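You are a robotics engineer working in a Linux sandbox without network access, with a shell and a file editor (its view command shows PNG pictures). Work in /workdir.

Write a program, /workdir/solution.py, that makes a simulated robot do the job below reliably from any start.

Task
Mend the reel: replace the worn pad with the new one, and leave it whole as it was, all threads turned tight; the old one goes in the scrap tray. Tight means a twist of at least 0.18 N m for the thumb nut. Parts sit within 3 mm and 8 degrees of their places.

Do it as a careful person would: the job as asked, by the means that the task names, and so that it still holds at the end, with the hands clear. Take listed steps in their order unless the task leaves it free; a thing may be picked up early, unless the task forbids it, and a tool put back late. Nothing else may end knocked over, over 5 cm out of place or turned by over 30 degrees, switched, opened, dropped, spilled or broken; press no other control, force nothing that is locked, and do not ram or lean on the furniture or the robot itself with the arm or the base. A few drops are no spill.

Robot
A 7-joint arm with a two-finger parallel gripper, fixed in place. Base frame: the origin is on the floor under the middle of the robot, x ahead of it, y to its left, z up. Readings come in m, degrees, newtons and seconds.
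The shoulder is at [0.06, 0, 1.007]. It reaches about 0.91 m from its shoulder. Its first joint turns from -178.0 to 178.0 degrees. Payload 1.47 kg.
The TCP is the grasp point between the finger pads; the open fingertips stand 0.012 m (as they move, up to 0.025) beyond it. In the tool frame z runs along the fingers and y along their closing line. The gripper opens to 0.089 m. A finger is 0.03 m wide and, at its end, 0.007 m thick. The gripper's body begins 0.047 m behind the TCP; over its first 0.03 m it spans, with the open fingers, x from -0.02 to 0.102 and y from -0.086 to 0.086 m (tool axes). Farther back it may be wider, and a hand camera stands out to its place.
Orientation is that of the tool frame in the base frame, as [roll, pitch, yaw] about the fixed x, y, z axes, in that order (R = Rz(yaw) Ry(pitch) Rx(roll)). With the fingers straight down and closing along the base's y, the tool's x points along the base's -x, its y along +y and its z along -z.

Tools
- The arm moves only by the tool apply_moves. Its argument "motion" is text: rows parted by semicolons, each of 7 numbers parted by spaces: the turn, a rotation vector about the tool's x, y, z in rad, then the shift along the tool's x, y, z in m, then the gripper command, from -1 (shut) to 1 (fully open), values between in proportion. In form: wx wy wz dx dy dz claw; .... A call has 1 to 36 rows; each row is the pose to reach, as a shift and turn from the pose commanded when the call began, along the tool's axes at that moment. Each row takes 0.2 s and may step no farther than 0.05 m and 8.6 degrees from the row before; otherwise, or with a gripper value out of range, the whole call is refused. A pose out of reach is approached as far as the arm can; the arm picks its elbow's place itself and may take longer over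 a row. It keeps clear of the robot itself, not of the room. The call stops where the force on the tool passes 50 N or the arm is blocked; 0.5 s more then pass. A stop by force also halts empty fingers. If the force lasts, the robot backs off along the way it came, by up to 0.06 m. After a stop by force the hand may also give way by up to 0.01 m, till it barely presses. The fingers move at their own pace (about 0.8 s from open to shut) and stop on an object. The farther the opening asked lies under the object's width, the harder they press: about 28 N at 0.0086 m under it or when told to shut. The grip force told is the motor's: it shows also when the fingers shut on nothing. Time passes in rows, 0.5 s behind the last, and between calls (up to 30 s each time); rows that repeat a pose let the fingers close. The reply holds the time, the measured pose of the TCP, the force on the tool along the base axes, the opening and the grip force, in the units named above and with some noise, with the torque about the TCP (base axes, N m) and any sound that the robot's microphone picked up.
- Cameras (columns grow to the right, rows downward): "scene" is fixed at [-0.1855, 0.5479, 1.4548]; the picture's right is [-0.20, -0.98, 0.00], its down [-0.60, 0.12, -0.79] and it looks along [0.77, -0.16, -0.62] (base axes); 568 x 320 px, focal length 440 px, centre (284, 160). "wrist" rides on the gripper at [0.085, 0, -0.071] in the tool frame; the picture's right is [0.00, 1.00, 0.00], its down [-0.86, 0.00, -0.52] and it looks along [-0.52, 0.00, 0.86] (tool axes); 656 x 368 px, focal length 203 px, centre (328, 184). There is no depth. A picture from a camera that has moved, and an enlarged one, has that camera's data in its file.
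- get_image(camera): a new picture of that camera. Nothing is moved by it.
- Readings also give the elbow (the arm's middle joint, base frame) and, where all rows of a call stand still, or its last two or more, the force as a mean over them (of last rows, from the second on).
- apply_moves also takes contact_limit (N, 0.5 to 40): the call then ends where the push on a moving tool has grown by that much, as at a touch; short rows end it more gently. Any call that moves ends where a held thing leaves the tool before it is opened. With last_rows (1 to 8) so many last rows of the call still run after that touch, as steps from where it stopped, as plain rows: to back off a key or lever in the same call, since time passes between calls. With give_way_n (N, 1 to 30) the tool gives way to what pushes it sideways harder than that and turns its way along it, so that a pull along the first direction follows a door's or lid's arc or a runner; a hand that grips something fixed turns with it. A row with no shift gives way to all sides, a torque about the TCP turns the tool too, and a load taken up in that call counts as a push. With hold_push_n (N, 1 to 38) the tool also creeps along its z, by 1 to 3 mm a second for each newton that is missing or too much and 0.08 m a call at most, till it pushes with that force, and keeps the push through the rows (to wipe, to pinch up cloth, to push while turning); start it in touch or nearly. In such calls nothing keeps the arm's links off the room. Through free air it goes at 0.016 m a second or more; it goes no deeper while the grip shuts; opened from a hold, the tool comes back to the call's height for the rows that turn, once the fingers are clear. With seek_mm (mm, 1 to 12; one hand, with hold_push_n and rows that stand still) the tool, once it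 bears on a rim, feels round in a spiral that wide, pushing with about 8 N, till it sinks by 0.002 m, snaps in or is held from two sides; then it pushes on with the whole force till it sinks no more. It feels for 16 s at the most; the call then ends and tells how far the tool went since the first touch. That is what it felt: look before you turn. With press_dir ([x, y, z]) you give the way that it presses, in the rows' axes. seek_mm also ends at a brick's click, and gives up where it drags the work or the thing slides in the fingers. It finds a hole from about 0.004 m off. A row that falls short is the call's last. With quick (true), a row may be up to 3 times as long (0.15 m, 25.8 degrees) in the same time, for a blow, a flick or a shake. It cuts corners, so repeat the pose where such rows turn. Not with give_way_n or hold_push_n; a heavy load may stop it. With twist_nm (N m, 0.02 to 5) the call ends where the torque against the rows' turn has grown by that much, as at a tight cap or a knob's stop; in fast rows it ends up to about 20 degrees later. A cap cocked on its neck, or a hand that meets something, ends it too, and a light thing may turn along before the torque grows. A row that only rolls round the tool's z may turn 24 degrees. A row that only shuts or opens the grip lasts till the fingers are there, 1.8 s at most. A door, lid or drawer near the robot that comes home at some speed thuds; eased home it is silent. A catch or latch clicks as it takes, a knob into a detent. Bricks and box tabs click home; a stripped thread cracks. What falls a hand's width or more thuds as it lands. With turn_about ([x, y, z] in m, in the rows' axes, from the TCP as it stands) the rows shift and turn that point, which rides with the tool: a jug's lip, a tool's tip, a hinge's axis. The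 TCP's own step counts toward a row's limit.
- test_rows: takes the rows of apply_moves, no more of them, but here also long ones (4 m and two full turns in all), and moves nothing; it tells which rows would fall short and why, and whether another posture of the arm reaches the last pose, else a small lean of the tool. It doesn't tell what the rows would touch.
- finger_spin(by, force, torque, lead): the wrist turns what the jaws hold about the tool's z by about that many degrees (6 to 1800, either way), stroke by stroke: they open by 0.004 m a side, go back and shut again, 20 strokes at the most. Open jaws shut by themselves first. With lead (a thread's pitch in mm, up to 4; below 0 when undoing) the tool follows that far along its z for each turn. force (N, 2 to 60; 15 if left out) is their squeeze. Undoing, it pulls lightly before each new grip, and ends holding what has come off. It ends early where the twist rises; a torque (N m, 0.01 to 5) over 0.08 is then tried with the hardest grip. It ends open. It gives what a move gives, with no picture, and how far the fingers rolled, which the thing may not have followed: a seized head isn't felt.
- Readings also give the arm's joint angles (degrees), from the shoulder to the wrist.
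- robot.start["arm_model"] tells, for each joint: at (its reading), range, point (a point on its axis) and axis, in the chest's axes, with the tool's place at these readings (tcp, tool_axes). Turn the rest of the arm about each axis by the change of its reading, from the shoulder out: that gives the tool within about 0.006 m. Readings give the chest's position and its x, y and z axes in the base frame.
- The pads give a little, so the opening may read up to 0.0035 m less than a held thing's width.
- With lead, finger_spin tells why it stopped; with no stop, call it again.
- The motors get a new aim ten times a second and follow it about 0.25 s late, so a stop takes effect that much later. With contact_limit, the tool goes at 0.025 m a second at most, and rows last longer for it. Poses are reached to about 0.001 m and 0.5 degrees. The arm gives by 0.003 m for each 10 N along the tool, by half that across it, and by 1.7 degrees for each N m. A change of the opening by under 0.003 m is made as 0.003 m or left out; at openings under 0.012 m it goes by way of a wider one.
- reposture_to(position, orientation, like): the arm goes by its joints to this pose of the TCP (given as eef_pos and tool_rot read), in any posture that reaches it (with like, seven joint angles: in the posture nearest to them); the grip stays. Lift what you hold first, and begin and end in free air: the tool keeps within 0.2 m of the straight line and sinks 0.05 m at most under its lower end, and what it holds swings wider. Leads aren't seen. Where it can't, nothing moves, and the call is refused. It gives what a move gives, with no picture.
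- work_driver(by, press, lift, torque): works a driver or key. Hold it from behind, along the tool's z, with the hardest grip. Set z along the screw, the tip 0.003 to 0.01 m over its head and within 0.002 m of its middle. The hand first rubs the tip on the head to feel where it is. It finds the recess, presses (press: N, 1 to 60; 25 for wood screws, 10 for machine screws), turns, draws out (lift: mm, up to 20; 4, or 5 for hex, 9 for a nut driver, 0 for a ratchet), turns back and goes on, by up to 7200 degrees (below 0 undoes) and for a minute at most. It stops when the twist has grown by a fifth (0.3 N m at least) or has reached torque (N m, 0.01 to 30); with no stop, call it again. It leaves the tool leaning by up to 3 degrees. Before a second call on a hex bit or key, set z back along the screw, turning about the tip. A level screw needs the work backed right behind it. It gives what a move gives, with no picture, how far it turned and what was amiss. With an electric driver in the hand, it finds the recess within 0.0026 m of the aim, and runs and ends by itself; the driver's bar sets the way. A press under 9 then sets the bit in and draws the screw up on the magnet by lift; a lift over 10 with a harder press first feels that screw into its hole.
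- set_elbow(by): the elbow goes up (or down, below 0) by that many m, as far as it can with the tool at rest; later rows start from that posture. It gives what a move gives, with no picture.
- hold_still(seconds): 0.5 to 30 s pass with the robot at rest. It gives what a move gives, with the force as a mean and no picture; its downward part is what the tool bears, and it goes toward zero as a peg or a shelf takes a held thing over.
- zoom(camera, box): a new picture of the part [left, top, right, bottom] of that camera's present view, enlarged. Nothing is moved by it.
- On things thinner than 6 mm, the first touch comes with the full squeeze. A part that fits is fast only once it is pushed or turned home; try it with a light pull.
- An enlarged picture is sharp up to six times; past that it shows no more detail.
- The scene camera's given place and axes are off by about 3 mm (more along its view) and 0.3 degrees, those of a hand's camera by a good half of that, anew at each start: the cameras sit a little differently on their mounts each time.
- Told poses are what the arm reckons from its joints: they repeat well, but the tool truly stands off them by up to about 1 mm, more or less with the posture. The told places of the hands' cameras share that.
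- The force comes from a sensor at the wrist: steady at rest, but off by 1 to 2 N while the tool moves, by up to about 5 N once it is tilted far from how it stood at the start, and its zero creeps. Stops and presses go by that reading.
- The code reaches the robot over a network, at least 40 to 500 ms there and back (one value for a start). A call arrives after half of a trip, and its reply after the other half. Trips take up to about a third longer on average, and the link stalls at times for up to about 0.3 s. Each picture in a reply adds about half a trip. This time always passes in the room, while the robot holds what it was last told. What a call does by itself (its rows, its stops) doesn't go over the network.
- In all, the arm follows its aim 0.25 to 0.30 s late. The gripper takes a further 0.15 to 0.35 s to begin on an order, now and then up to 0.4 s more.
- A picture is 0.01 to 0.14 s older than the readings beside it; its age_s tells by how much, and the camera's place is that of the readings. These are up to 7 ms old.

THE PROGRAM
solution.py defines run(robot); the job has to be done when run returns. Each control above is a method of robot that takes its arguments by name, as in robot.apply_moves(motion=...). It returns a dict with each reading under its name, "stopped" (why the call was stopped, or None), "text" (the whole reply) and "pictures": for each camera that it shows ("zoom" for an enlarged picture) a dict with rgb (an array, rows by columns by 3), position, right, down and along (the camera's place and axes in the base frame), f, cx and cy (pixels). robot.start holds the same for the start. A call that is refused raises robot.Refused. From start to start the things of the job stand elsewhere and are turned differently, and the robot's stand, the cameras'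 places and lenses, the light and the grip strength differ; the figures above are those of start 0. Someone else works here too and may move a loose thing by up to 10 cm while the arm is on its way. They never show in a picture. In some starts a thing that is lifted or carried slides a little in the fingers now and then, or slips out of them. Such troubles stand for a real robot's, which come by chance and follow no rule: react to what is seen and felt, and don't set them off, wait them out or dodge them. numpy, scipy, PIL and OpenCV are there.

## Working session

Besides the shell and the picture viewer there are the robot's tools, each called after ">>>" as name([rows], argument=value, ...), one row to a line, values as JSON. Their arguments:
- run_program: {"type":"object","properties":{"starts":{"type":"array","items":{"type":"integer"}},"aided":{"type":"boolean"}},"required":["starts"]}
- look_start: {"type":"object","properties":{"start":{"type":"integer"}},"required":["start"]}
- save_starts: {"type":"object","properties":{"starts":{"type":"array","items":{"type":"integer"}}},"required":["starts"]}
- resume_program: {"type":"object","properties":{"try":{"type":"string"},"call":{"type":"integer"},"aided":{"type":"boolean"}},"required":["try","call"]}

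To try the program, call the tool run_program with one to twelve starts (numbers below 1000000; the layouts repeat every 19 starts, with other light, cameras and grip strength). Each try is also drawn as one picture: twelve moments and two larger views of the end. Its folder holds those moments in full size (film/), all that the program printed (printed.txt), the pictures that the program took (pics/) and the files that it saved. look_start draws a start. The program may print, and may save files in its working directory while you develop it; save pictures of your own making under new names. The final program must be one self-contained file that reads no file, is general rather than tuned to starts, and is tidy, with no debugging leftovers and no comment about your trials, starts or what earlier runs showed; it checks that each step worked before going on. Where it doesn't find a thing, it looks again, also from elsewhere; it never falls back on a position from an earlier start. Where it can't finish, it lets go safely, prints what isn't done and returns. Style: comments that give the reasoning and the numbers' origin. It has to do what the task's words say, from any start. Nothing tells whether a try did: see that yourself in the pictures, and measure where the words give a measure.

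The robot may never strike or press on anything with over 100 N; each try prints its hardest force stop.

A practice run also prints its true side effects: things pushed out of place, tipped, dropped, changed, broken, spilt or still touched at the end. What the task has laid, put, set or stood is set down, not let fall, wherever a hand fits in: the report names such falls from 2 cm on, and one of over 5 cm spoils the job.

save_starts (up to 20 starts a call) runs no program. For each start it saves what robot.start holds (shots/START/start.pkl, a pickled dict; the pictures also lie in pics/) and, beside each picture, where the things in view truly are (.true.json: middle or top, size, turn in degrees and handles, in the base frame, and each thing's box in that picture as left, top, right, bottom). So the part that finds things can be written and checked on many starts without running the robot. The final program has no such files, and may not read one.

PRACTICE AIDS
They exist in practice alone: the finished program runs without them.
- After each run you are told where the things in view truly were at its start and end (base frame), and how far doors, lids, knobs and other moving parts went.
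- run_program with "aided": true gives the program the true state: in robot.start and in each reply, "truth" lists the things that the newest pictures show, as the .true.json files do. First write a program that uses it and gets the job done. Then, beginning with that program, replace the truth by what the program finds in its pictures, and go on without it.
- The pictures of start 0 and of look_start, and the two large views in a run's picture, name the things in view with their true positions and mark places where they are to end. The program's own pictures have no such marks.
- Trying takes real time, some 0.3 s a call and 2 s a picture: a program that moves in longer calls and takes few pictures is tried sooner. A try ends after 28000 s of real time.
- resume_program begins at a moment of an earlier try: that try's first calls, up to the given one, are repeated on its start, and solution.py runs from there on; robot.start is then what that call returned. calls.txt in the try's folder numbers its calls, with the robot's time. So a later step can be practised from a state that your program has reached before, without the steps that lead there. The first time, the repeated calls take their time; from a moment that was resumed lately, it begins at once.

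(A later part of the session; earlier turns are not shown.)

```bash
cd /workdir; ls; ls dev runs; cat dev/xlib.py; cat dev/e6.py
```

```text
__pycache__
dev
m1.png
m2.png
pics
runs
shots
solution.py
start0
dev:
e1.py
e2.py
e3.py
e4.py
e5.py
e6.py
logs.py
mk.sh
mont.py
rect.py
xlib.py

runs:
002_start0
003_start0
004_start0
005_start0
006_start0
007_start1
007_start2
007_start3
008_start10
008_start11
008_start12
008_start13
008_start16
008_start17
008_start18
008_start4
008_start5
008_start6
008_start7
008_start9
009_start19
009_start20
009_start22
009_start24
009_start25
009_start27
009_start30
009_start31
009_start32
009_start34
009_start36
009_start37
import numpy as np, pickle, time
from scipy.spatial.transform import Rotation as Rot
LOG=open('log.txt','w')
def log(*a): print(*a,file=LOG,flush=True)
def rot_of(r): return Rot.from_euler('xyz', r['tool_rot'], degrees=True).as_matrix()
def down(yaw):
    "tool pointing down, tool x at heading yaw (deg)"
    return Rot.from_euler('xyz',[180,0,yaw],degrees=True).as_matrix()
def claw_of(gap): return float(np.clip(gap/0.089*2-1,-1,1))
def tip(gap): return 0.012-0.04204+np.sqrt(0.055**2-(gap/2-0.0089)**2)
def bearing(p): return np.degrees(np.arctan2(p[1],p[0]-0.06))
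def unit(a): return np.array([np.cos(np.radians(a)),np.sin(np.radians(a)),0])
class X:
    def __init__(s,robot):
        s.r=robot; s.last=robot.start; s.claw=1.0; s.n=0; s.truth={}; s.note(robot.start); s.log=[]; s.sync()
    def note(s,r):
        for t in r.get('truth',[]) or []:
            if 'centre' in t: s.truth[t['name']]=t
    def call(s,name,quiet=False,**kw):
        t0=time.time(); r=getattr(s.r,name)(**kw); s.n+=1; s.note(r); s.dt=time.time()-t0
        if 'eef_pos' in r: s.last=r
        if name not in('zoom','get_image') and not quiet:
            extra=[l for l in r['text'].split('\n') if not l.startswith(('time_s','eef_pos','tool_rot','contact_force','ft_torque','finger_gap','gripper_force','joint angles','elbow','chest','joints allow'))]
            log(s.n,'[%.1fs]'%s.dt,name,{k:v for k,v in kw.items() if k!='motion'},'t',r.get('time_s'),r.get('eef_pos'),r.get('tool_rot'),'F',r.get('contact_force'),'T',r.get('ft_torque'),'gap',r.get('finger_gap'),r.get('gripper_force'),'j7',r['joint angles'][6],'stop:',r['stopped'],[e for e in extra if e!=r['stopped']])
        return r
    @property
    def p(s): return np.array(s.last['eef_pos'])
    @property
    def R(s): return rot_of(s.last)
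    def rows(s,rows,**kw):
        return s.call('apply_moves',motion='; '.join(' '.join('%.5f'%v for v in r) for r in rows),**kw)
    def go(s,p=None,R=None,gap=None,step=0.03,**kw):
        p=s.cp if p is None else np.array(p,float); R=s.cR if R is None else R
        if gap is not None: s.claw=claw_of(gap)
        d=s.cR.T@(p-s.cp); w=Rot.from_matrix(s.cR.T@R).as_rotvec()
        n=int(max(1,np.ceil(np.linalg.norm(d)/step),np.ceil(np.degrees(np.linalg.norm(w))/8)))
        n=min(n,36)
        r=s.rows([[*(w*i/n),*(d*i/n),s.claw] for i in range(1,n+1)],**kw)
        s.cR=R
        if r['stopped'] or 'hold_push_n' in kw or 'give_way_n' in kw: s.cp=s.p
        else: s.cp=p+0.3*(s.p-p)
        return r
    def roll(s,deg,dz=0,step=23.9,**kw):
        n=int(np.ceil(abs(deg)/step)); a=np.radians(deg)
        r=s.rows([[0,0,a*i/n,0,0,dz*i/n,s.claw] for i in range(1,n+1)],**kw)
        if r['stopped']: s.sync()
        else:
            s.cp=s.cp+s.cR@[0,0,dz]; s.cR=s.cR@Rot.from_rotvec([0,0,a]).as_matrix()
        return r
    def sync(s): s.cp=s.p; s.cR=s.R
    def fine(s,p,R): s.go(p,R)
    def spin(s,**kw):
        r=s.call('finger_spin',**kw); s.sync(); return r
    def grip(s,gap):
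        s.claw=claw_of(gap); return s.rows([[0,0,0,0,0,0,s.claw]])
    def img(s,tag='',cam='wrist'):
        r=s.call('get_image',camera=cam); p=r['pictures'][cam]; s.keep(tag,cam,p); return p
    def zoom(s,cam,P,half,tag=''):
        c=s.r.start['pictures']['scene'] if cam=='scene' else s.wcam()
        d=np.array(P)-c['position']; z=d@c['along']
        u=c['cx']+c['f']*(d@c['right'])/z; v=c['cy']+c['f']*(d@c['down'])/z
        h=c['f']*half/z; W,H=2*c['cx'],2*c['cy']; w=h*W/H
        w=min(w,W/2);h=min(h,H/2)
        u=np.clip(u,w,W-w); v=np.clip(v,h,H-h)
        r=s.call('zoom',camera=cam,box=[int(u-w),int(v-h),int(u+w),int(v+h)]); log(s.n,'[%.1fs]'%s.dt,'zoom',cam)
        s.keep(tag,cam,r['pictures']['zoom']); return r['pictures']['zoom']
    def keep(s,tag,cam,p):
        s.log.append(dict(tag=tag,cam=cam,n=s.n,pic=p,p=s.p,R=s.R,gap=s.last['finger_gap'],truth=dict(s.truth)))
    def dump(s): pickle.dump(s.log,open('log.pkl','wb'))
    def head(s): return np.degrees(np.arctan2(s.cR[1,0],s.cR[0,0]))
    def wcam(s):
        R=s.R
        return dict(position=s.p+R@[0.085,0,-0.071],right=R@[0,1,0],down=R@[-0.8566,0,-0.516],along=R@[-0.516,0,0.8566],f=203.1,cx=328,cy=184)
    def T(s,name): return np.array(s.truth[name]['centre'])
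    def show(s):
        for k,t in s.truth.items():
            if any(w in k for w in('reel','pad','roll','nut','tray')): log('   ',k,t['centre'],t['size'],t['yaw'],t['tilt'],t['foot_top_z'])
PARTS={'nut':dict(name='thumb nut',w=0.028,open=0.040,tip=0.0015,seat=0.824,h=0.015,r=0.015),
 'blue':dict(name='blue reel flange',w=0.026,open=0.042,tip=0.006,seat=0.808,h=0.016,r=0.042),
 'roll':dict(name='satin ribbon roll',w=0.056,open=0.072,tip=0.007,seat=0.783,h=0.025,r=0.028),
 'white':dict(name='white reel flange',w=0.026,open=0.042,tip=0.008,seat=0.779,h=0.022,r=0.042),
 'worn':dict(name='worn pad',w=0.048,open=0.062,tip=0.002,seat=0.770,h=0.009,r=0.024),
 'new':dict(name='new pad',w=0.048,open=0.062,tip=0.002,seat=0.770,h=0.009,r=0.024)}
Z=np.array([0,0,1.]); FL=np.array([1,1,0.])
def drop(P): return tip(P['w'])-P['tip']   # TCP above the part's underside
class Lost(Exception): pass
def run(robot):
    t0=time.time()
    x=X(robot)
    try: body(robot,x)
    finally: x.dump(); x.show(); print('real min',round((time.time()-t0)/60))
def stroke(x,deg,dz,claw,step=22.6,**kw):
    n=int(np.ceil(abs(deg)/step)); a=np.radians(deg); x.claw=claw
    r=x.rows([[0,0,0,0,0,0,claw]]+[[0,0,a*i/n,0,0,dz*i/n,claw] for i in range(1,n+1)],**kw)
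    if r['stopped']:
        x.cR=down(np.degrees(np.arctan2(x.R[1,0],x.R[0,0]))) if False else x.R; x.cp=x.p
    else:
        x.cp=x.cp+x.cR@[0,0,dz]; x.cR=x.cR@Rot.from_rotvec([0,0,a]).as_matrix()
        if 'hold_push_n' in kw: x.cp[2]=x.p[2]
    return r
def turn_to(x,h,b):
    cur=(x.head()-b+180)%360-180
    x.roll(cur-h)
def look_reel(x,c,tag):
    x.zoom('wrist',c*FL+0.80*Z,0.065,tag)
def held(x,k,tag):
    P=PARTS[k]; x.zoom('wrist',x.p-Z*(drop(P)-P['h']/2),max(P['r']*1.25,0.025),tag+'_'+k)
    t=x.truth.get(P['name']); log('INHAND',k,tag,np.round((np.array(t['centre'])-x.p)*1000,1) if t else None,t and t['tilt'])
    if x.last['finger_gap']<0.01: raise Lost()
def pick(x,k,xy,z,R):
    P=PARTS[k]
    for i in range(4):
        x.go(xy*FL+Z*max(z+P['h']+0.07,0.885),R,step=0.045,gap=P['open'])
        x.zoom('wrist',xy*FL+Z*(z+P['h']/2),0.065,'above_'+k)
        if z<0.76:
            x.go(xy*FL+Z*(z+P['h']+0.035)); x.zoom('wrist',xy*FL+Z*(z+P['h']/2),P['r']+0.012,'low_'+k)
        if P['name'] in x.truth and np.linalg.norm((x.T(P['name'])-xy)*FL)>0.0022:
            log('MOVED',k,xy,x.T(P['name'])); x.img('moved_'+k); x.call('hold_still',seconds=1); x.img('moved_'+k); xy=x.T(P['name']); continue
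        break
    x.go(xy*FL+Z*(z+drop(P))); x.zoom('wrist',xy*FL+Z*(z+P['h']/2),max(P['r']*1.25,0.025),'pre_'+k)
    x.grip(0.0)
    x.go(xy*FL+Z*(0.85+drop(P)),step=0.015); held(x,k,'lifted')
def setdown(x,k,xy,z,R):
    P=PARTS[k]
    x.go(xy*FL+Z*(0.85+drop(P)),R,step=0.03); held(x,k,'carried')
    x.go(xy*FL+Z*(z+drop(P)+0.006),step=0.025)
    x.go(xy*FL+Z*(z+drop(P)-0.004),step=0.002,contact_limit=3)
    x.grip(P['open']); at=x.p
    x.go(xy*FL+Z*0.885,step=0.04); x.zoom('wrist',xy*FL+Z*(z+P['h']/2),0.065,'parked_'+k); x.show()
    return at
def put_on(x,k,c,R):
    P=PARTS[k]; d=drop(P)
    x.go(c*FL-R[:,0]*0.06+Z*(0.85+d),R,step=0.03); x.zoom('wrist',c*FL+0.80*Z,0.06,'spindle_'+k)
    x.go(c*FL+Z*(0.843+d)); held(x,k,'over')
    seat=P['seat'] if k!='nut' else 0.830
    r=x.go(c*FL+Z*(seat+d-0.003),step=0.004,contact_limit=4)
    log('DEPTH',k,round(x.p[2]-d,4),'seat',P['seat']); held(x,k,'down')
    if k!='nut' and x.p[2]-d>seat+0.003:
        log('JAM',k)
        x.rows([[0,0,0,0,0,0,-1]]*5,hold_push_n=8,seek_mm=3); x.sync(); held(x,k,'seek')
        log('DEPTH2',k,round(x.p[2]-d,4))
        if x.p[2]-d>seat+0.003:
            x.go(x.cp*FL+Z*(seat+d-0.003),R,step=0.004,contact_limit=6); log('DEPTH3',k,round(x.p[2]-d,4))
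    if k!='nut':
        x.grip(P['open']); x.go(c*FL+Z*0.885,R,step=0.04); look_reel(x,c,'on_'+k); x.show()
def recover(x,k):
    log('LOST',k); print('lost',k); x.grip(0.089); x.img('lost_'+k); x.go(x.cp*FL*0.9+Z*0.97); x.img('lost_'+k); x.img('lost_'+k,cam='scene'); x.show()
    t=x.truth[PARTS[k]['name']]
    return np.array(t['centre']),t['foot_top_z'][0]
def body(robot,x):
    x.keep('start','scene',robot.start['pictures']['scene']); x.keep('start','wrist',robot.start['pictures']['wrist'])
    c=x.T('thumb nut'); b=bearing(c); c0=c*FL
    x.go(c0-0.13*unit(b)+[0,0,1.06],down(b+150),step=0.045); x.img('survey')
    x.go(c0+[0,0,0.90],down(b+150),step=0.045); x.img('near')
    x.zoom('wrist',c0+[0,0,0.812],0.05,'cal')
    for i in range(3):
        x.roll(102.5); x.zoom('wrist',c0+[0,0,0.812],0.05,'cal')
    P=PARTS['nut']; x.go(c0+Z*(0.824+drop(P)),gap=0.038)
    x.zoom('wrist',c,0.03,'nut_pre')
    for i in range(16):
        stroke(x,-315,-0.001094,-1)
        if i>=5:
            p=x.cp.copy(); r=x.go(p+Z*0.005,step=0.002,contact_limit=3)
            log('PULL',i,bool(r['stopped']))
            if not r['stopped']: break
            x.go(p)
        if i in(3,7,10): x.zoom('wrist',x.p-Z*0.015,0.03,'nut_turn'); log(x.truth['thumb nut'])
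        stroke(x,315,0,claw_of(0.038))
    print('strokes',i+1); N=i+1
    x.go(c0+Z*(0.85+drop(P))); held(x,'nut','lifted')
    R=down(b+150); U=unit(135); V=unit(45)
    spots={'blue':c0+0.145*U-0.045*V,'white':c0+0.145*U+0.05*V,'roll':c0+0.235*U+0.015*V,'nut':c0+0.225*U-0.06*V}
    def robust(k,first,then):
        for n in range(3):
            try:
                if n==0: first()
                else: pick(x,k,xy,z,R)
                return then()
            except Lost: xy,z=recover(x,k)
        raise RuntimeError('lost')
    robust('nut',lambda:None,lambda:setdown(x,'nut',spots['nut'],0.74,R))
    for k in('blue','roll','white'):
        robust(k,lambda:pick(x,k,c0,PARTS[k]['seat'],R),lambda:setdown(x,k,spots[k],0.74,R))
    x.go(c0-0.13*unit(b)+[0,0,1.06],R,step=0.045); x.img('survey_mid'); x.img('survey_mid',cam='scene')
    def totray():
        t=x.T('scrap tray'); Rt=down(bearing(t)+150)
        x.go(t*FL-Rt[:,0]*0.06+Z*(0.85+drop(PARTS['worn'])),Rt); x.img('tray'); t=x.T('scrap tray')
        setdown(x,'worn',t,0.744,Rt)
    robust('worn',lambda:pick(x,'worn',c0,0.770,R),totray)
    x.go(c0+Z*0.885,R,step=0.045); look_reel(x,c,'bare')
    p=x.T('new pad')
    robust('new',lambda:pick(x,'new',p,0.74,down(bearing(p)+150)),lambda:put_on(x,'new',c0,R))
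    for k in('white','roll','blue'):
        robust(k,lambda:pick(x,k,spots[k],0.74,R),lambda:put_on(x,k,c0,R))
    robust('nut',lambda:pick(x,'nut',spots['nut'],0.74,R),lambda:put_on(x,'nut',c0,down(b+157.5)))
    Rn=down(b+157.5)
    for i in range(18):
        slow=i>=N-2
        if i<2: r=stroke(x,315,0,-1,hold_push_n=4)
        else: r=stroke(x,315,0.001094,-1,step=9.1 if slow else 22.6,twist_nm=0.15)
        if r['stopped'] and i>=2: break
        if i<3:
            p=x.cp.copy(); r=x.go(p+Z*0.004,step=0.002,contact_limit=3); log('PULL',i,bool(r['stopped'])); x.go(p+(Z*0.001 if i==1 else 0))
        x.zoom('wrist',x.p-Z*0.015,0.03,'nut_turn_on'); log(x.truth['thumb nut'])
        stroke(x,-315,0,claw_of(0.038))
    print('on strokes',i+1)
    for j in range(10):
        if x.last['ft_torque'][2]>0.35: break
        x.roll(2)
    print('torque',x.last['ft_torque'][2])
    x.zoom('wrist',x.p-Z*0.015,0.03,'nut_tight')
    x.grip(0.04); x.go(x.cp*FL+Z*0.90); look_reel(x,c,'done')
```

```bash
cd /workdir; ls runs/009_start19; cat runs/009_start19/log.txt | cut -c1-260
```

```text
calls.txt
film
film.png
log.pkl
log.txt
pics
printed.txt
solution.py
1 [6.3s] apply_moves {} t 2.9 [0.3697, 0.4516, 1.0612] [-180.0, 0.0, -154.4] F [0.0, 0.1, -0.1] T [-0.01, 0.0, -0.01] gap 0.0887 0.0 j7 -153.8 stop: None []
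3 [4.6s] apply_moves {} t 5.0 [0.4429, 0.5595, 0.8988] [-179.9, -0.1, -154.4] F [0.4, 0.0, -0.7] T [0.0, 0.05, 0.0] gap 0.0887 0.1 j7 -156.4 stop: None []
5 [1.4s] zoom wrist
6 [4.8s] apply_moves {} t 7.7 [0.443, 0.5598, 0.9002] [-179.9, -0.1, 103.1] F [0.1, 0.1, 0.1] T [-0.01, 0.02, -0.01] gap 0.0887 0.1 j7 -59.4 stop: None []
7 [1.2s] zoom wrist
8 [4.3s] apply_moves {} t 9.8 [0.4429, 0.5597, 0.8997] [179.8, 0.2, 0.6] F [-0.1, 0.3, 0.0] T [-0.04, -0.01, 0.0] gap 0.0887 0.1 j7 38.6 stop: None []
9 [1.2s] zoom wrist
10 [6.0s] apply_moves {} t 12.6 [0.4432, 0.56, 0.9002] [179.8, -0.2, -101.7] F [0.1, 0.1, 0.0] T [0.0, 0.01, -0.01] gap 0.0887 0.2 j7 138.4 stop: None []
11 [1.6s] zoom wrist
12 [4.1s] apply_moves {} t 14.6 [0.4428, 0.5597, 0.8474] [179.9, 0.1, -101.9] F [-0.1, 0.1, 0.2] T [-0.01, -0.02, 0.0] gap 0.0384 0.0 j7 136.0 stop: None []
13 [1.4s] zoom wrist
14 [62.8s] apply_moves {} t 19.0 [0.4423, 0.5602, 0.8495] [-180.0, -0.1, -146.7] F [0.9, -0.9, 2.6] T [-0.03, 0.0, -0.04] gap 0.0275 28.1 j7 -163.9 stop: None []
15 [16.4s] apply_moves {} t 23.1 [0.443, 0.5604, 0.8479] [-179.9, 0.1, -102.2] F [0.0, 0.1, 0.1] T [-0.01, 0.0, 0.0] gap 0.0381 0.1 j7 136.3 stop: None []
16 [58.5s] apply_moves {} t 27.3 [0.4426, 0.5604, 0.8499] [-179.9, 0.1, -146.6] F [0.2, -0.2, 0.6] T [-0.02, 0.04, -0.04] gap 0.0275 27.7 j7 -164.1 stop: None []
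17 [17.2s] apply_moves {} t 31.5 [0.4429, 0.56, 0.849] [179.9, 0.1, -102.2] F [0.0, 0.3, 0.2] T [-0.04, 0.0, -0.01] gap 0.0377 0.1 j7 136.1 stop: None []
18 [53.1s] apply_moves {} t 35.9 [0.4429, 0.5605, 0.8507] [179.9, 0.1, -146.7] F [-0.1, -0.2, 0.3] T [0.0, 0.01, -0.03] gap 0.0275 27.3 j7 -164.7 stop: None []
19 [16.3s] apply_moves {} t 40.0 [0.4424, 0.5605, 0.8511] [-179.8, 0.0, -102.0] F [0.1, 0.1, 0.2] T [0.0, 0.01, -0.01] gap 0.0377 0.0 j7 136.1 stop: None []
20 [56.0s] apply_moves {} t 44.1 [0.4427, 0.5603, 0.852] [-179.9, -0.1, -147.0] F [0.9, 0.4, 0.7] T [-0.03, 0.04, -0.01] gap 0.0275 27.9 j7 -163.6 stop: None []
21 [3.7s] zoom wrist
{'name': 'thumb nut', 'centre': [0.443, 0.56, 0.836], 'size': [0.03, 0.03, 0.015], 'yaw': 101.0, 'tilt': 0, 'foot_top_z': [0.828, 0.843]}
22 [19.6s] apply_moves {} t 48.8 [0.4426, 0.5603, 0.8519] [-179.9, 0.0, -102.0] F [-0.1, 0.2, 0.3] T [-0.02, 0.0, 0.0] gap 0.0377 0.0 j7 136.0 stop: None []
23 [53.6s] apply_moves {} t 52.9 [0.4427, 0.5603, 0.8529] [-179.9, -0.1, -146.9] F [0.6, 0.1, 0.4] T [-0.02, 0.03, -0.01] gap 0.0275 27.9 j7 -164.8 stop: None []
24 [20.3s] apply_moves {} t 57.3 [0.4423, 0.5606, 0.8525] [-179.9, 0.0, -102.1] F [0.1, 0.1, 0.1] T [-0.01, 0.01, 0.0] gap 0.0377 0.0 j7 136.2 stop: None []
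25 [59.4s] apply_moves {} t 61.8 [0.4428, 0.5604, 0.8538] [-179.9, 0.0, -146.8] F [0.3, 0.2, 0.3] T [0.0, -0.01, -0.03] gap 0.0275 27.8 j7 -164.8 stop: None []
26 [15.8s] apply_moves {'contact_limit': 3} t 63.1 [0.4428, 0.5604, 0.8538] [-179.9, 0.0, -146.9] F [0.1, 0.1, -0.4] T [-0.02, 0.0, 0.02] gap 0.0275 27.7 j7 -164.7 stop: stopped in row 3: the force on the tool changed by as much as was asked; the commanded pos
PULL 5 True
27 [13.4s] apply_moves {} t 64.1 [0.4428, 0.5604, 0.8538] [-179.9, 0.0, -146.9] F [0.0, -0.1, -0.1] T [0.01, 0.0, 0.02] gap 0.0275 28.2 j7 -164.7 stop: None []
28 [17.3s] apply_moves {} t 68.2 [0.4429, 0.56, 0.8538] [-179.9, 0.1, -102.3] F [0.0, 0.0, 0.1] T [0.0, 0.0, -0.01] gap 0.0377 0.0 j7 136.7 stop: None []
29 [43.0s] apply_moves {} t 72.6 [0.4426, 0.5597, 0.8554] [179.9, 0.0, -146.7] F [-0.4, 0.6, 0.5] T [0.02, 0.01, -0.01] gap 0.0275 27.7 j7 -164.7 stop: None []
30 [17.2s] apply_moves {'contact_limit': 3} t 73.9 [0.4428, 0.5596, 0.8599] [179.9, 0.0, -146.9] F [0.0, -0.1, -0.5] T [0.03, 0.0, -0.02] gap 0.0275 27.8 j7 -164.4 stop: None []
PULL 6 False
31 [4.0s] apply_moves {} t 74.8 [0.4425, 0.5597, 0.8733] [179.9, 0.0, -146.9] F [0.3, 0.3, -0.5] T [-0.05, 0.04, -0.01] gap 0.0275 28.2 j7 -164.1 stop: None []
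32 [1.4s] zoom wrist
INHAND nut lifted [  0.5   0.3 -16.3] 0
33 [8.9s] apply_moves {} t 77.5 [0.2424, 0.6762, 0.8736] [-179.9, 0.2, -154.3] F [0.2, -0.1, -0.6] T [0.02, 0.0, -0.01] gap 0.0275 28.5 j7 -135.6 stop: None []
34 [1.5s] zoom wrist
INHAND nut carried [ -0.4   0.8 -16.6] 0
35 [7.6s] apply_moves {} t 79.7 [0.2417, 0.6764, 0.7691] [-180.0, 0.1, -154.2] F [-0.2, -0.2, -0.6] T [0.03, -0.02, -0.01] gap 0.0275 27.8 j7 -137.4 stop: None []
36 [6.9s] apply_moves {'contact_limit': 3} t 81.4 [0.2416, 0.677, 0.7653] [-180.0, 0.1, -154.2] F [0.2, -0.1, 0.2] T [0.0, 0.01, -0.01] gap 0.0275 27.7 j7 -137.3 stop: stopped in row 5: the force on the tool changed by as much as was asked; the commanded pose 
37 [3.6s] apply_moves {} t 82.7 [0.2415, 0.677, 0.7653] [-180.0, 0.1, -154.2] F [0.0, 0.0, 0.1] T [0.02, -0.01, 0.0] gap 0.0394 0.1 j7 -137.3 stop: None ['mean force: [0.05, 0.08, 0.15]']
38 [4.3s] apply_moves {} t 84.9 [0.2414, 0.6765, 0.8834] [-180.0, 0.1, -154.2] F [0.0, 0.3, 0.2] T [-0.04, 0.01, -0.01] gap 0.0394 0.0 j7 -135.4 stop: None []
39 [1.6s] zoom wrist
    reel base [0.443, 0.56, 0.789] [0.15, 0.12, 0.098] -80.0 0 [0.74, 0.838]
    new pad [0.553, 0.438, 0.744] [0.048, 0.048, 0.009] 175.0 0 [0.74, 0.749]
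    white reel flange [0.443, 0.56, 0.79] [0.084, 0.084, 0.022] 14.0 0 [0.779, 0.801]
    satin ribbon roll [0.443, 0.56, 0.795] [0.056, 0.056, 0.025] 14.0 0 [0.783, 0.808]
    blue reel flange [0.443, 0.56, 0.816] [0.084, 0.084, 0.016] 29.0 0 [0.808, 0.824]
    thumb nut [0.242, 0.677, 0.747] [0.03, 0.03, 0.015] -42.0 0 [0.74, 0.755]
    scrap tray [0.602, 0.305, 0.75] [0.12, 0.1, 0.02] -30.0 0 [0.74, 0.76]
40 [6.4s] apply_moves {} t 87.9 [0.4425, 0.5597, 0.894] [-180.0, 0.1, -154.2] F [0.0, 0.1, 0.0] T [0.0, -0.01, -0.01] gap 0.0428 0.1 j7 -156.9 stop: None []
41 [1.3s] zoom wrist
42 [29.8s] apply_moves {} t 90.6 [0.4435, 0.5612, 0.8354] [179.8, 0.4, -154.1] F [-1.0, -1.0, 11.2] T [-0.14, 0.13, -0.01] gap 0.0425 2.0 j7 -157.4 stop: None []
43 [4.9s] zoom wrist
44 [46.2s] apply_moves {} t 93.0 [0.4442, 0.5608, 0.8367] [-180.0, 0.2, -154.2] F [-1.2, -3.2, 14.1] T [-0.18, 0.13, 0.01] gap 0.0299 27.7 j7 -157.2 stop: None ['mean force: [-1.38, -2.65, 12.74]']
45 [20.7s] apply_moves {} t 94.4 [0.4433, 0.56, 0.8651] [-180.0, 0.1, -154.2] F [1.3, 2.8, -0.5] T [0.05, -0.07, -0.01] gap 0.0299 28.0 j7 -156.6 stop: None []
46 [2.8s] zoom wrist
INHAND blue lifted [ -1.3   0.  -21.1] 0
47 [29.6s] apply_moves {} t 96.6 [0.3119, 0.628, 0.8654] [-179.3, 0.0, -154.4] F [3.6, -2.9, -0.8] T [-0.09, -0.09, -0.01] gap 0.0299 28.5 j7 -143.1 stop: None []
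48 [3.3s] zoom wrist
INHAND blue carried [ -0.9  -1.  -21.4] 1
49 [26.5s] apply_moves {} t 98.5 [0.3126, 0.6276, 0.8369] [-179.8, -0.1, -154.5] F [0.0, 0.4, 0.8] T [-0.06, -0.02, -0.01] gap 0.0299 27.6 j7 -144.0 stop: stopped in row 5: the force on the tool passed its limit at 70 N (the readings are from after the stop); 
50 [21.0s] apply_moves {'contact_limit': 3} t 99.7 [0.3125, 0.6278, 0.8368] [-179.8, 0.0, -154.5] F [-0.6, -3.5, 2.6] T [0.0, 0.05, -0.01] gap 0.0299 27.8 j7 -143.8 stop: stopped in row 2: the force on the tool changed by as much as was asked; the commanded po
51 [22.5s] apply_moves {} t 101.5 [0.3124, 0.6277, 0.8367] [-179.8, 0.1, -154.5] F [0.2, 0.2, 0.3] T [-0.02, 0.02, -0.01] gap 0.0422 0.0 j7 -143.8 stop: None ['mean force: [0.28, -0.15, 0.48]', 'stops so far: 1, the hardest at 70 N']
52 [2.7s] apply_moves {} t 102.6 [0.3094, 0.6315, 0.8851] [-179.8, 0.2, -154.5] F [0.2, -0.1, 0.1] T [0.03, 0.03, -0.01] gap 0.0422 0.1 j7 -142.5 stop: None ['stops so far: 1, the hardest at 70 N']
53 [1.9s] zoom wrist
    reel base [0.312, 0.627, 0.789] [0.15, 0.12, 0.098] -92.0 0 [0.74, 0.838]
    new pad [0.553, 0.438, 0.744] [0.048, 0.048, 0.009] 175.0 0 [0.74, 0.749]
    white reel flange [0.312, 0.626, 0.79] [0.084, 0.084, 0.022] 2.0 0 [0.779, 0.801]
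    satin ribbon roll [0.312, 0.627, 0.795] [0.056, 0.056, 0.025] 2.0 0 [0.783, 0.808]
    blue reel flange [0.312, 0.627, 0.816] [0.084, 0.084, 0.016] 29.0 0 [0.808, 0.824]
    thumb nut [0.239, 0.677, 0.747] [0.03, 0.03, 0.015] -36.0 0 [0.74, 0.755]
    scrap tray [0.602, 0.305, 0.75] [0.12, 0.1, 0.02] -30.0 0 [0.74, 0.76]
54 [4.6s] apply_moves {} t 104.6 [0.4435, 0.5605, 0.886] [-179.8, 0.1, -154.5] F [0.3, -0.1, 0.2] T [0.02, 0.05, -0.01] gap 0.0721 0.2 j7 -155.8 stop: None ['stops so far: 1, the hardest at 70 N']
55 [1.4s] zoom wrist
MOVED roll [0.443 0.56  0.   ] [0.312 0.627 0.795]
57 [4.3s] hold_still {'seconds': 1} t 106.9 [0.4431, 0.5608, 0.886] [-179.8, 0.1, -154.5] F [0.1, 0.1, 0.4] T [-0.01, 0.01, -0.01] gap 0.0721 0.0 j7 -155.7 stop: None ['mean force: [0.12, 0.02, 0.27]', 'stops so far: 1, the hardest at 70 N']
59 [6.0s] apply_moves {} t 109.5 [0.3139, 0.627, 0.8855] [-179.8, 0.1, -154.5] F [-0.1, -0.1, 0.2] T [0.02, -0.02, 0.0] gap 0.0721 0.0 j7 -143.2 stop: None ['stops so far: 1, the hardest at 70 N']
60 [1.9s] zoom wrist
61 [25.8s] apply_moves {} t 112.3 [0.3142, 0.631, 0.8275] [-179.4, 0.7, -154.6] F [-5.0, -10.0, 38.7] T [-1.11, -0.12, -0.05] gap 0.0772 19.0 j7 -142.5 stop: None ['stops so far: 1, the hardest at 70 N']
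62 [3.4s] zoom wrist
63 [25.5s] apply_moves {} t 114.1 [0.3152, 0.6305, 0.8288] [-179.7, 0.6, -154.5] F [-4.7, -12.5, 40.0] T [-0.9, 0.1, -0.03] gap 0.0734 22.4 j7 -143.7 stop: None ['mean force: [-5.58, -11.68, 39.36]', 'stops so far: 1, the hardest at 70 N']
64 [26.8s] apply_moves {} t 116.1 [0.3116, 0.6263, 0.8505] [-179.9, 0.2, -154.5] F [-1.2, 0.8, 0.3] T [0.04, 0.01, -0.02] gap 0.0075 27.8 j7 -143.3 stop: stopped in row 4: the held thing left the tool; the commanded pose is now the measured one ['stops so far:
65 [4.5s] zoom wrist
INHAND roll lifted [  0.4   0.7 -55.5] 0
LOST roll
66 [15.7s] apply_moves {} t 119.2 [0.3112, 0.6261, 0.8506] [-179.8, 0.3, -154.6] F [0.0, 0.0, 0.3] T [0.01, 0.0, -0.01] gap 0.0887 0.1 j7 -143.2 stop: None ['mean force: [-0.29, 0.09, 0.28]', 'stops so far: 1, the hardest at 70 N']
68 [4.6s] apply_moves {} t 121.3 [0.2791, 0.5635, 0.97] [-179.9, 0.3, -154.6] F [0.1, 0.0, 0.3] T [0.0, 0.02, -0.02] gap 0.0887 0.1 j7 -141.0 stop: None ['stops so far: 1, the hardest at 70 N']
    reel base [0.312, 0.627, 0.789] [0.15, 0.12, 0.098] -92.0 0 [0.74, 0.838]
    new pad [0.553, 0.438, 0.744] [0.048, 0.048, 0.009] 175.0 0 [0.74, 0.749]
    white reel flange [0.312, 0.627, 0.79] [0.084, 0.084, 0.022] 4.0 0 [0.779, 0.801]
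    satin ribbon roll [0.312, 0.627, 0.795] [0.056, 0.056, 0.025] 6.0 0 [0.783, 0.808]
    blue reel flange [0.312, 0.626, 0.816] [0.084, 0.084, 0.016] 33.0 0 [0.808, 0.824]
    thumb nut [0.239, 0.677, 0.747] [0.03, 0.03, 0.015] -36.0 0 [0.74, 0.755]
    scrap tray [0.602, 0.305, 0.75] [0.12, 0.1, 0.02] -30.0 0 [0.74, 0.76]
71 [4.2s] apply_moves {} t 123.3 [0.3124, 0.6269, 0.8866] [-179.9, 0.3, -154.6] F [0.0, 0.1, 1.0] T [-0.01, -0.01, 0.0] gap 0.0721 0.0 j7 -142.5 stop: None ['stops so far: 1, the hardest at 70 N']
72 [1.3s] zoom wrist
73 [28.8s] apply_moves {} t 126.3 [0.3131, 0.6308, 0.8272] [-179.3, 1.0, -154.6] F [-5.8, -10.7, 39.0] T [-0.9, 0.0, -0.07] gap 0.0785 22.2 j7 -142.7 stop: None ['stops so far: 1, the hardest at 70 N']
74 [4.1s] zoom wrist
75 [82.7s] apply_moves {} t 131.2 [0.3168, 0.6308, 0.8357] [-179.7, -0.1, -154.6] F [0.6, 0.9, 3.8] T [0.07, -0.01, 0.0] gap 0.0381 0.8 j7 -143.1 stop: stopped in row 1: the force on the tool passed its limit at 50 N (the readings are from after the stop); the
76 [15.4s] apply_moves {} t 132.7 [0.3159, 0.6304, 0.892] [179.9, 0.4, -154.6] F [0.0, -0.2, -0.2] T [0.03, -0.01, -0.01] gap 0.0296 28.0 j7 -142.2 stop: None ['stops so far: 2, the hardest at 70 N']
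77 [1.4s] zoom wrist
INHAND roll lifted [ -3.9  -3.4 -97. ] 0
78 [5.8s] apply_moves {} t 134.3 [0.3066, 0.6701, 0.8891] [179.7, 0.7, -154.5] F [-0.1, 0.0, 0.3] T [0.01, -0.02, -0.01] gap 0.0296 28.0 j7 -137.3 stop: None ['out of reach, approached as far as the arm can: row 2 (row 2: the arm is stretched; short by 0.015 m
79 [1.6s] zoom wrist
INHAND roll carried [  5.4 -43.1 -94.1] 0
80 [11.8s] apply_moves {} t 136.5 [0.3018, 0.6828, 0.8362] [-179.5, 1.8, -154.5] F [-0.1, 0.0, 3.6] T [-0.1, 0.12, -0.03] gap 0.0299 27.9 j7 -135.8 stop: stopped in row 5: the force on the tool passed its limit at 52 N (the readings are from after the stop); t
81 [10.6s] apply_moves {'contact_limit': 3} t 137.8 [0.302, 0.6837, 0.8362] [-179.7, 2.0, -154.5] F [0.2, -0.3, 1.6] T [-0.03, 0.0, 0.0] gap 0.0299 27.5 j7 -135.7 stop: stopped in row 3: the force on the tool changed by as much as was asked; the commanded pose
82 [14.9s] apply_moves {} t 139.3 [0.3017, 0.6841, 0.8365] [-179.7, 2.0, -154.5] F [-0.3, 0.4, 0.7] T [-0.05, -0.06, -0.01] gap 0.0724 0.2 j7 -135.7 stop: None ['mean force: [-0.11, 0.24, 1.04]', 'stops so far: 3, the hardest at 70 N']
83 [10.4s] apply_moves {} t 140.2 [0.3011, 0.684, 0.8363] [-179.6, 1.9, -154.5] F [-0.1, 0.0, 0.4] T [0.04, -0.03, 0.0] gap 0.0724 0.1 j7 -135.7 stop: None ['out of reach, approached as far as the arm can: row 1 (row 1: the arm is stretched; short by 0.036 m a
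84 [2.8s] zoom wrist
    reel base [0.312, 0.627, 0.789] [0.15, 0.12, 0.098] -92.0 0 [0.74, 0.838]
    new pad [0.553, 0.438, 0.744] [0.048, 0.048, 0.009] 175.0 0 [0.74, 0.749]
    white reel flange [0.312, 0.626, 0.79] [0.084, 0.084, 0.022] 4.0 0 [0.779, 0.801]
    satin ribbon roll [0.313, 0.625, 0.795] [0.056, 0.056, 0.025] 5.0 0 [0.783, 0.808]
    blue reel flange [0.298, 0.677, 0.802] [0.084, 0.084, 0.016] 36.0 29 [0.769, 0.835]
    thumb nut [0.239, 0.677, 0.747] [0.03, 0.03, 0.015] -36.0 0 [0.74, 0.755]
    scrap tray [0.602, 0.305, 0.75] [0.12, 0.1, 0.02] -30.0 0 [0.74, 0.76]
85 [19.2s] apply_moves {} t 143.3 [0.4514, 0.5231, 0.8544] [-179.6, 2.0, -154.5] F [0.0, -0.2, 0.2] T [0.03, 0.0, -0.01] gap 0.0425 0.0 j7 -153.5 stop: None ['stops so far: 3, the hardest at 70 N']
86 [1.4s] zoom wrist
MOVED white [0.443 0.56  0.   ] [0.312 0.626 0.79 ]
88 [4.6s] hold_still {'seconds': 1} t 145.7 [0.4505, 0.5235, 0.8543] [-179.6, 2.0, -154.5] F [0.0, -0.2, 0.2] T [0.03, 0.0, -0.01] gap 0.0425 0.0 j7 -153.4 stop: None ['mean force: [-0.1, -0.23, 0.27]', 'stops so far: 3, the hardest at 70 N']
90 [5.9s] apply_moves {} t 147.5 [0.3187, 0.6009, 0.8604] [-179.5, 2.1, -154.6] F [2.1, -0.9, 1.9] T [-0.02, -0.02, -0.04] gap 0.0425 0.1 j7 -139.1 stop: None ['stops so far: 3, the hardest at 70 N']
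91 [3.1s] zoom wrist
92 [18.2s] apply_moves {} t 149.3 [0.3088, 0.6218, 0.8302] [179.3, 3.3, -153.6] F [-2.0, -2.9, 5.6] T [-0.18, -0.29, -0.07] gap 0.0483 0.0 j7 -138.4 stop: stopped in row 3: the force on the tool passed its limit at 62 N (the readings are from after the stop); 
93 [4.0s] zoom wrist
94 [69.5s] apply_moves {} t 155.3 [0.3075, 0.6272, 0.8365] [178.4, 3.9, -153.7] F [-3.5, 8.9, 8.1] T [0.0, -0.06, 0.01] gap 0.0313 19.3 j7 -138.3 stop: None ['mean force: [-3.17, 7.99, 7.99]', 'stops so far: 4, the hardest at 70 N']
95 [12.2s] apply_moves {} t 157.5 [0.3149, 0.6212, 0.8646] [179.4, 3.3, -154.1] F [-0.1, 0.2, 0.1] T [-0.02, -0.02, -0.01] gap 0.0313 18.8 j7 -138.3 stop: None ['stops so far: 4, the hardest at 70 N']
96 [1.1s] zoom wrist
INHAND white lifted [ -2.9   5.8 -74.6] 0
97 [4.5s] apply_moves {} t 159.3 [0.3544, 0.6675, 0.8681] [179.3, 3.4, -154.1] F [-0.3, -0.1, 0.4] T [0.03, -0.06, -0.01] gap 0.0313 18.9 j7 -139.5 stop: None ['out of reach, approached as far as the arm can: row 3 (row 3: the arm is stretched; short by 0.012 
98 [1.4s] zoom wrist
INHAND white carried [-42.4 -40.5 -78.1] 0
99 [4.3s] apply_moves {} t 161.2 [0.3601, 0.6737, 0.8053] [179.2, 3.6, -154.1] F [-0.1, 0.0, 0.1] T [0.01, -0.02, -0.02] gap 0.0313 19.1 j7 -139.4 stop: None ['out of reach, approached as far as the arm can: row 4 (row 4: the arm is stretched; short by 0.021 m
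100 [4.4s] apply_moves {'contact_limit': 3} t 162.9 [0.3615, 0.6742, 0.8001] [179.1, 3.8, -154.1] F [-0.2, 0.1, 0.4] T [-0.01, -0.04, -0.02] gap 0.0313 19.4 j7 -139.5 stop: None ['out of reach, approached as far as the arm can: row 5 (row 5: the arm is stretch
101 [3.2s] apply_moves {} t 164.2 [0.3611, 0.6743, 0.7995] [179.1, 3.7, -154.1] F [-0.1, 0.0, 0.2] T [0.0, -0.02, -0.02] gap 0.0422 0.4 j7 -139.5 stop: None ['mean force: [-0.14, 0.03, 0.27]', 'stops so far: 4, the hardest at 70 N']
102 [2.9s] apply_moves {} t 165.3 [0.3597, 0.6734, 0.8303] [179.0, 3.9, -154.1] F [-0.2, 0.2, 1.0] T [-0.01, -0.04, -0.02] gap 0.0415 0.1 j7 -139.4 stop: None ['out of reach, approached as far as the arm can: row 1 (row 1: the arm is stretched; short by 0.01 m
103 [1.1s] zoom wrist
    reel base [0.312, 0.627, 0.789] [0.15, 0.12, 0.098] -92.0 0 [0.74, 0.838]
    new pad [0.553, 0.438, 0.744] [0.048, 0.048, 0.009] 175.0 0 [0.74, 0.749]
    white reel flange [0.312, 0.627, 0.79] [0.084, 0.084, 0.022] 10.0 0 [0.779, 0.801]
    satin ribbon roll [0.312, 0.628, 0.795] [0.056, 0.056, 0.025] 10.0 0 [0.783, 0.808]
    blue reel flange [0.294, 0.71, 0.761] [0.084, 0.084, 0.016] 36.0 18 [0.734, 0.787]
    thumb nut [0.239, 0.677, 0.747] [0.03, 0.03, 0.015] -36.0 0 [0.74, 0.755]
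    scrap tray [0.602, 0.305, 0.75] [0.12, 0.1, 0.02] -30.0 0 [0.74, 0.76]
104 [5.8s] apply_moves {} t 168.2 [0.3511, 0.426, 1.01] [179.0, 3.8, -154.1] F [-0.1, -0.1, 0.4] T [0.02, -0.02, -0.01] gap 0.0415 0.1 j7 -149.7 stop: None ['stops so far: 4, the hardest at 70 N']
107 [6.2s] apply_moves {} t 171.3 [0.4368, 0.5488, 0.86] [179.1, 3.7, -154.1] F [-0.1, 0.3, 0.3] T [-0.05, -0.02, -0.01] gap 0.0615 0.0 j7 -151.3 stop: None ['stops so far: 4, the hardest at 70 N']
108 [1.2s] zoom wrist
109 [4.3s] apply_moves {} t 173.3 [0.443, 0.5561, 0.7732] [179.1, 3.7, -154.1] F [-0.2, 0.2, 0.2] T [-0.03, -0.04, -0.01] gap 0.0615 0.0 j7 -150.8 stop: None ['stops so far: 4, the hardest at 70 N']
110 [1.2s] zoom wrist
111 [7.1s] apply_moves {} t 176.5 [0.443, 0.5563, 0.7727] [179.1, 3.7, -154.1] F [-0.3, 0.2, 0.2] T [-0.02, -0.04, -0.01] gap 0.0 20.4 j7 -150.8 stop: None ['mean force: [-0.25, 0.33, 0.2]', 'stops so far: 4, the hardest at 70 N']
112 [4.3s] apply_moves {} t 178.4 [0.4391, 0.5532, 0.8578] [179.1, 3.7, -154.1] F [-0.3, 0.4, 0.1] T [-0.05, -0.04, -0.01] gap 0.0 21.0 j7 -150.9 stop: None ['stops so far: 4, the hardest at 70 N']
113 [1.6s] zoom wrist
INHAND worn lifted None None
LOST worn
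114 [4.9s] apply_moves {} t 180.7 [0.4389, 0.5536, 0.8581] [179.1, 3.7, -154.1] F [-0.3, 0.3, 0.1] T [-0.03, -0.05, -0.02] gap 0.0887 0.2 j7 -150.9 stop: None ['mean force: [-0.23, 0.32, 0.13]', 'stops so far: 4, the hardest at 70 N']
116 [4.3s] apply_moves {} t 182.9 [0.3898, 0.4932, 0.956] [179.1, 3.7, -154.1] F [-0.2, 0.0, 0.2] T [0.0, -0.03, -0.02] gap 0.0887 0.1 j7 -150.2 stop: None ['stops so far: 4, the hardest at 70 N']
    reel base [0.312, 0.627, 0.789] [0.15, 0.12, 0.098] -92.0 0 [0.74, 0.838]
    new pad [0.553, 0.438, 0.744] [0.048, 0.048, 0.009] 175.0 0 [0.74, 0.749]
    white reel flange [0.312, 0.627, 0.79] [0.084, 0.084, 0.022] 10.0 0 [0.779, 0.801]
    satin ribbon roll [0.312, 0.628, 0.795] [0.056, 0.056, 0.025] 10.0 0 [0.783, 0.808]
    blue reel flange [0.294, 0.71, 0.761] [0.084, 0.084, 0.016] 36.0 18 [0.734, 0.787]
    thumb nut [0.239, 0.677, 0.747] [0.03, 0.03, 0.015] -36.0 0 [0.74, 0.755]
    scrap tray [0.602, 0.305, 0.75] [0.12, 0.1, 0.02] -30.0 0 [0.74, 0.76]
    reel base [0.312, 0.627, 0.789] [0.15, 0.12, 0.098] -92.0 0 [0.74, 0.838]
    new pad [0.553, 0.438, 0.744] [0.048, 0.048, 0.009] 175.0 0 [0.74, 0.749]
    white reel flange [0.312, 0.627, 0.79] [0.084, 0.084, 0.022] 10.0 0 [0.779, 0.801]
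    satin ribbon roll [0.312, 0.628, 0.795] [0.056, 0.056, 0.025] 10.0 0 [0.783, 0.808]
    blue reel flange [0.294, 0.71, 0.761] [0.084, 0.084, 0.016] 36.0 18 [0.734, 0.787]
    thumb nut [0.239, 0.677, 0.747] [0.03, 0.03, 0.015] -36.0 0 [0.74, 0.755]
    scrap tray [0.602, 0.305, 0.75] [0.12, 0.1, 0.02] -30.0 0 [0.74, 0.76]
```

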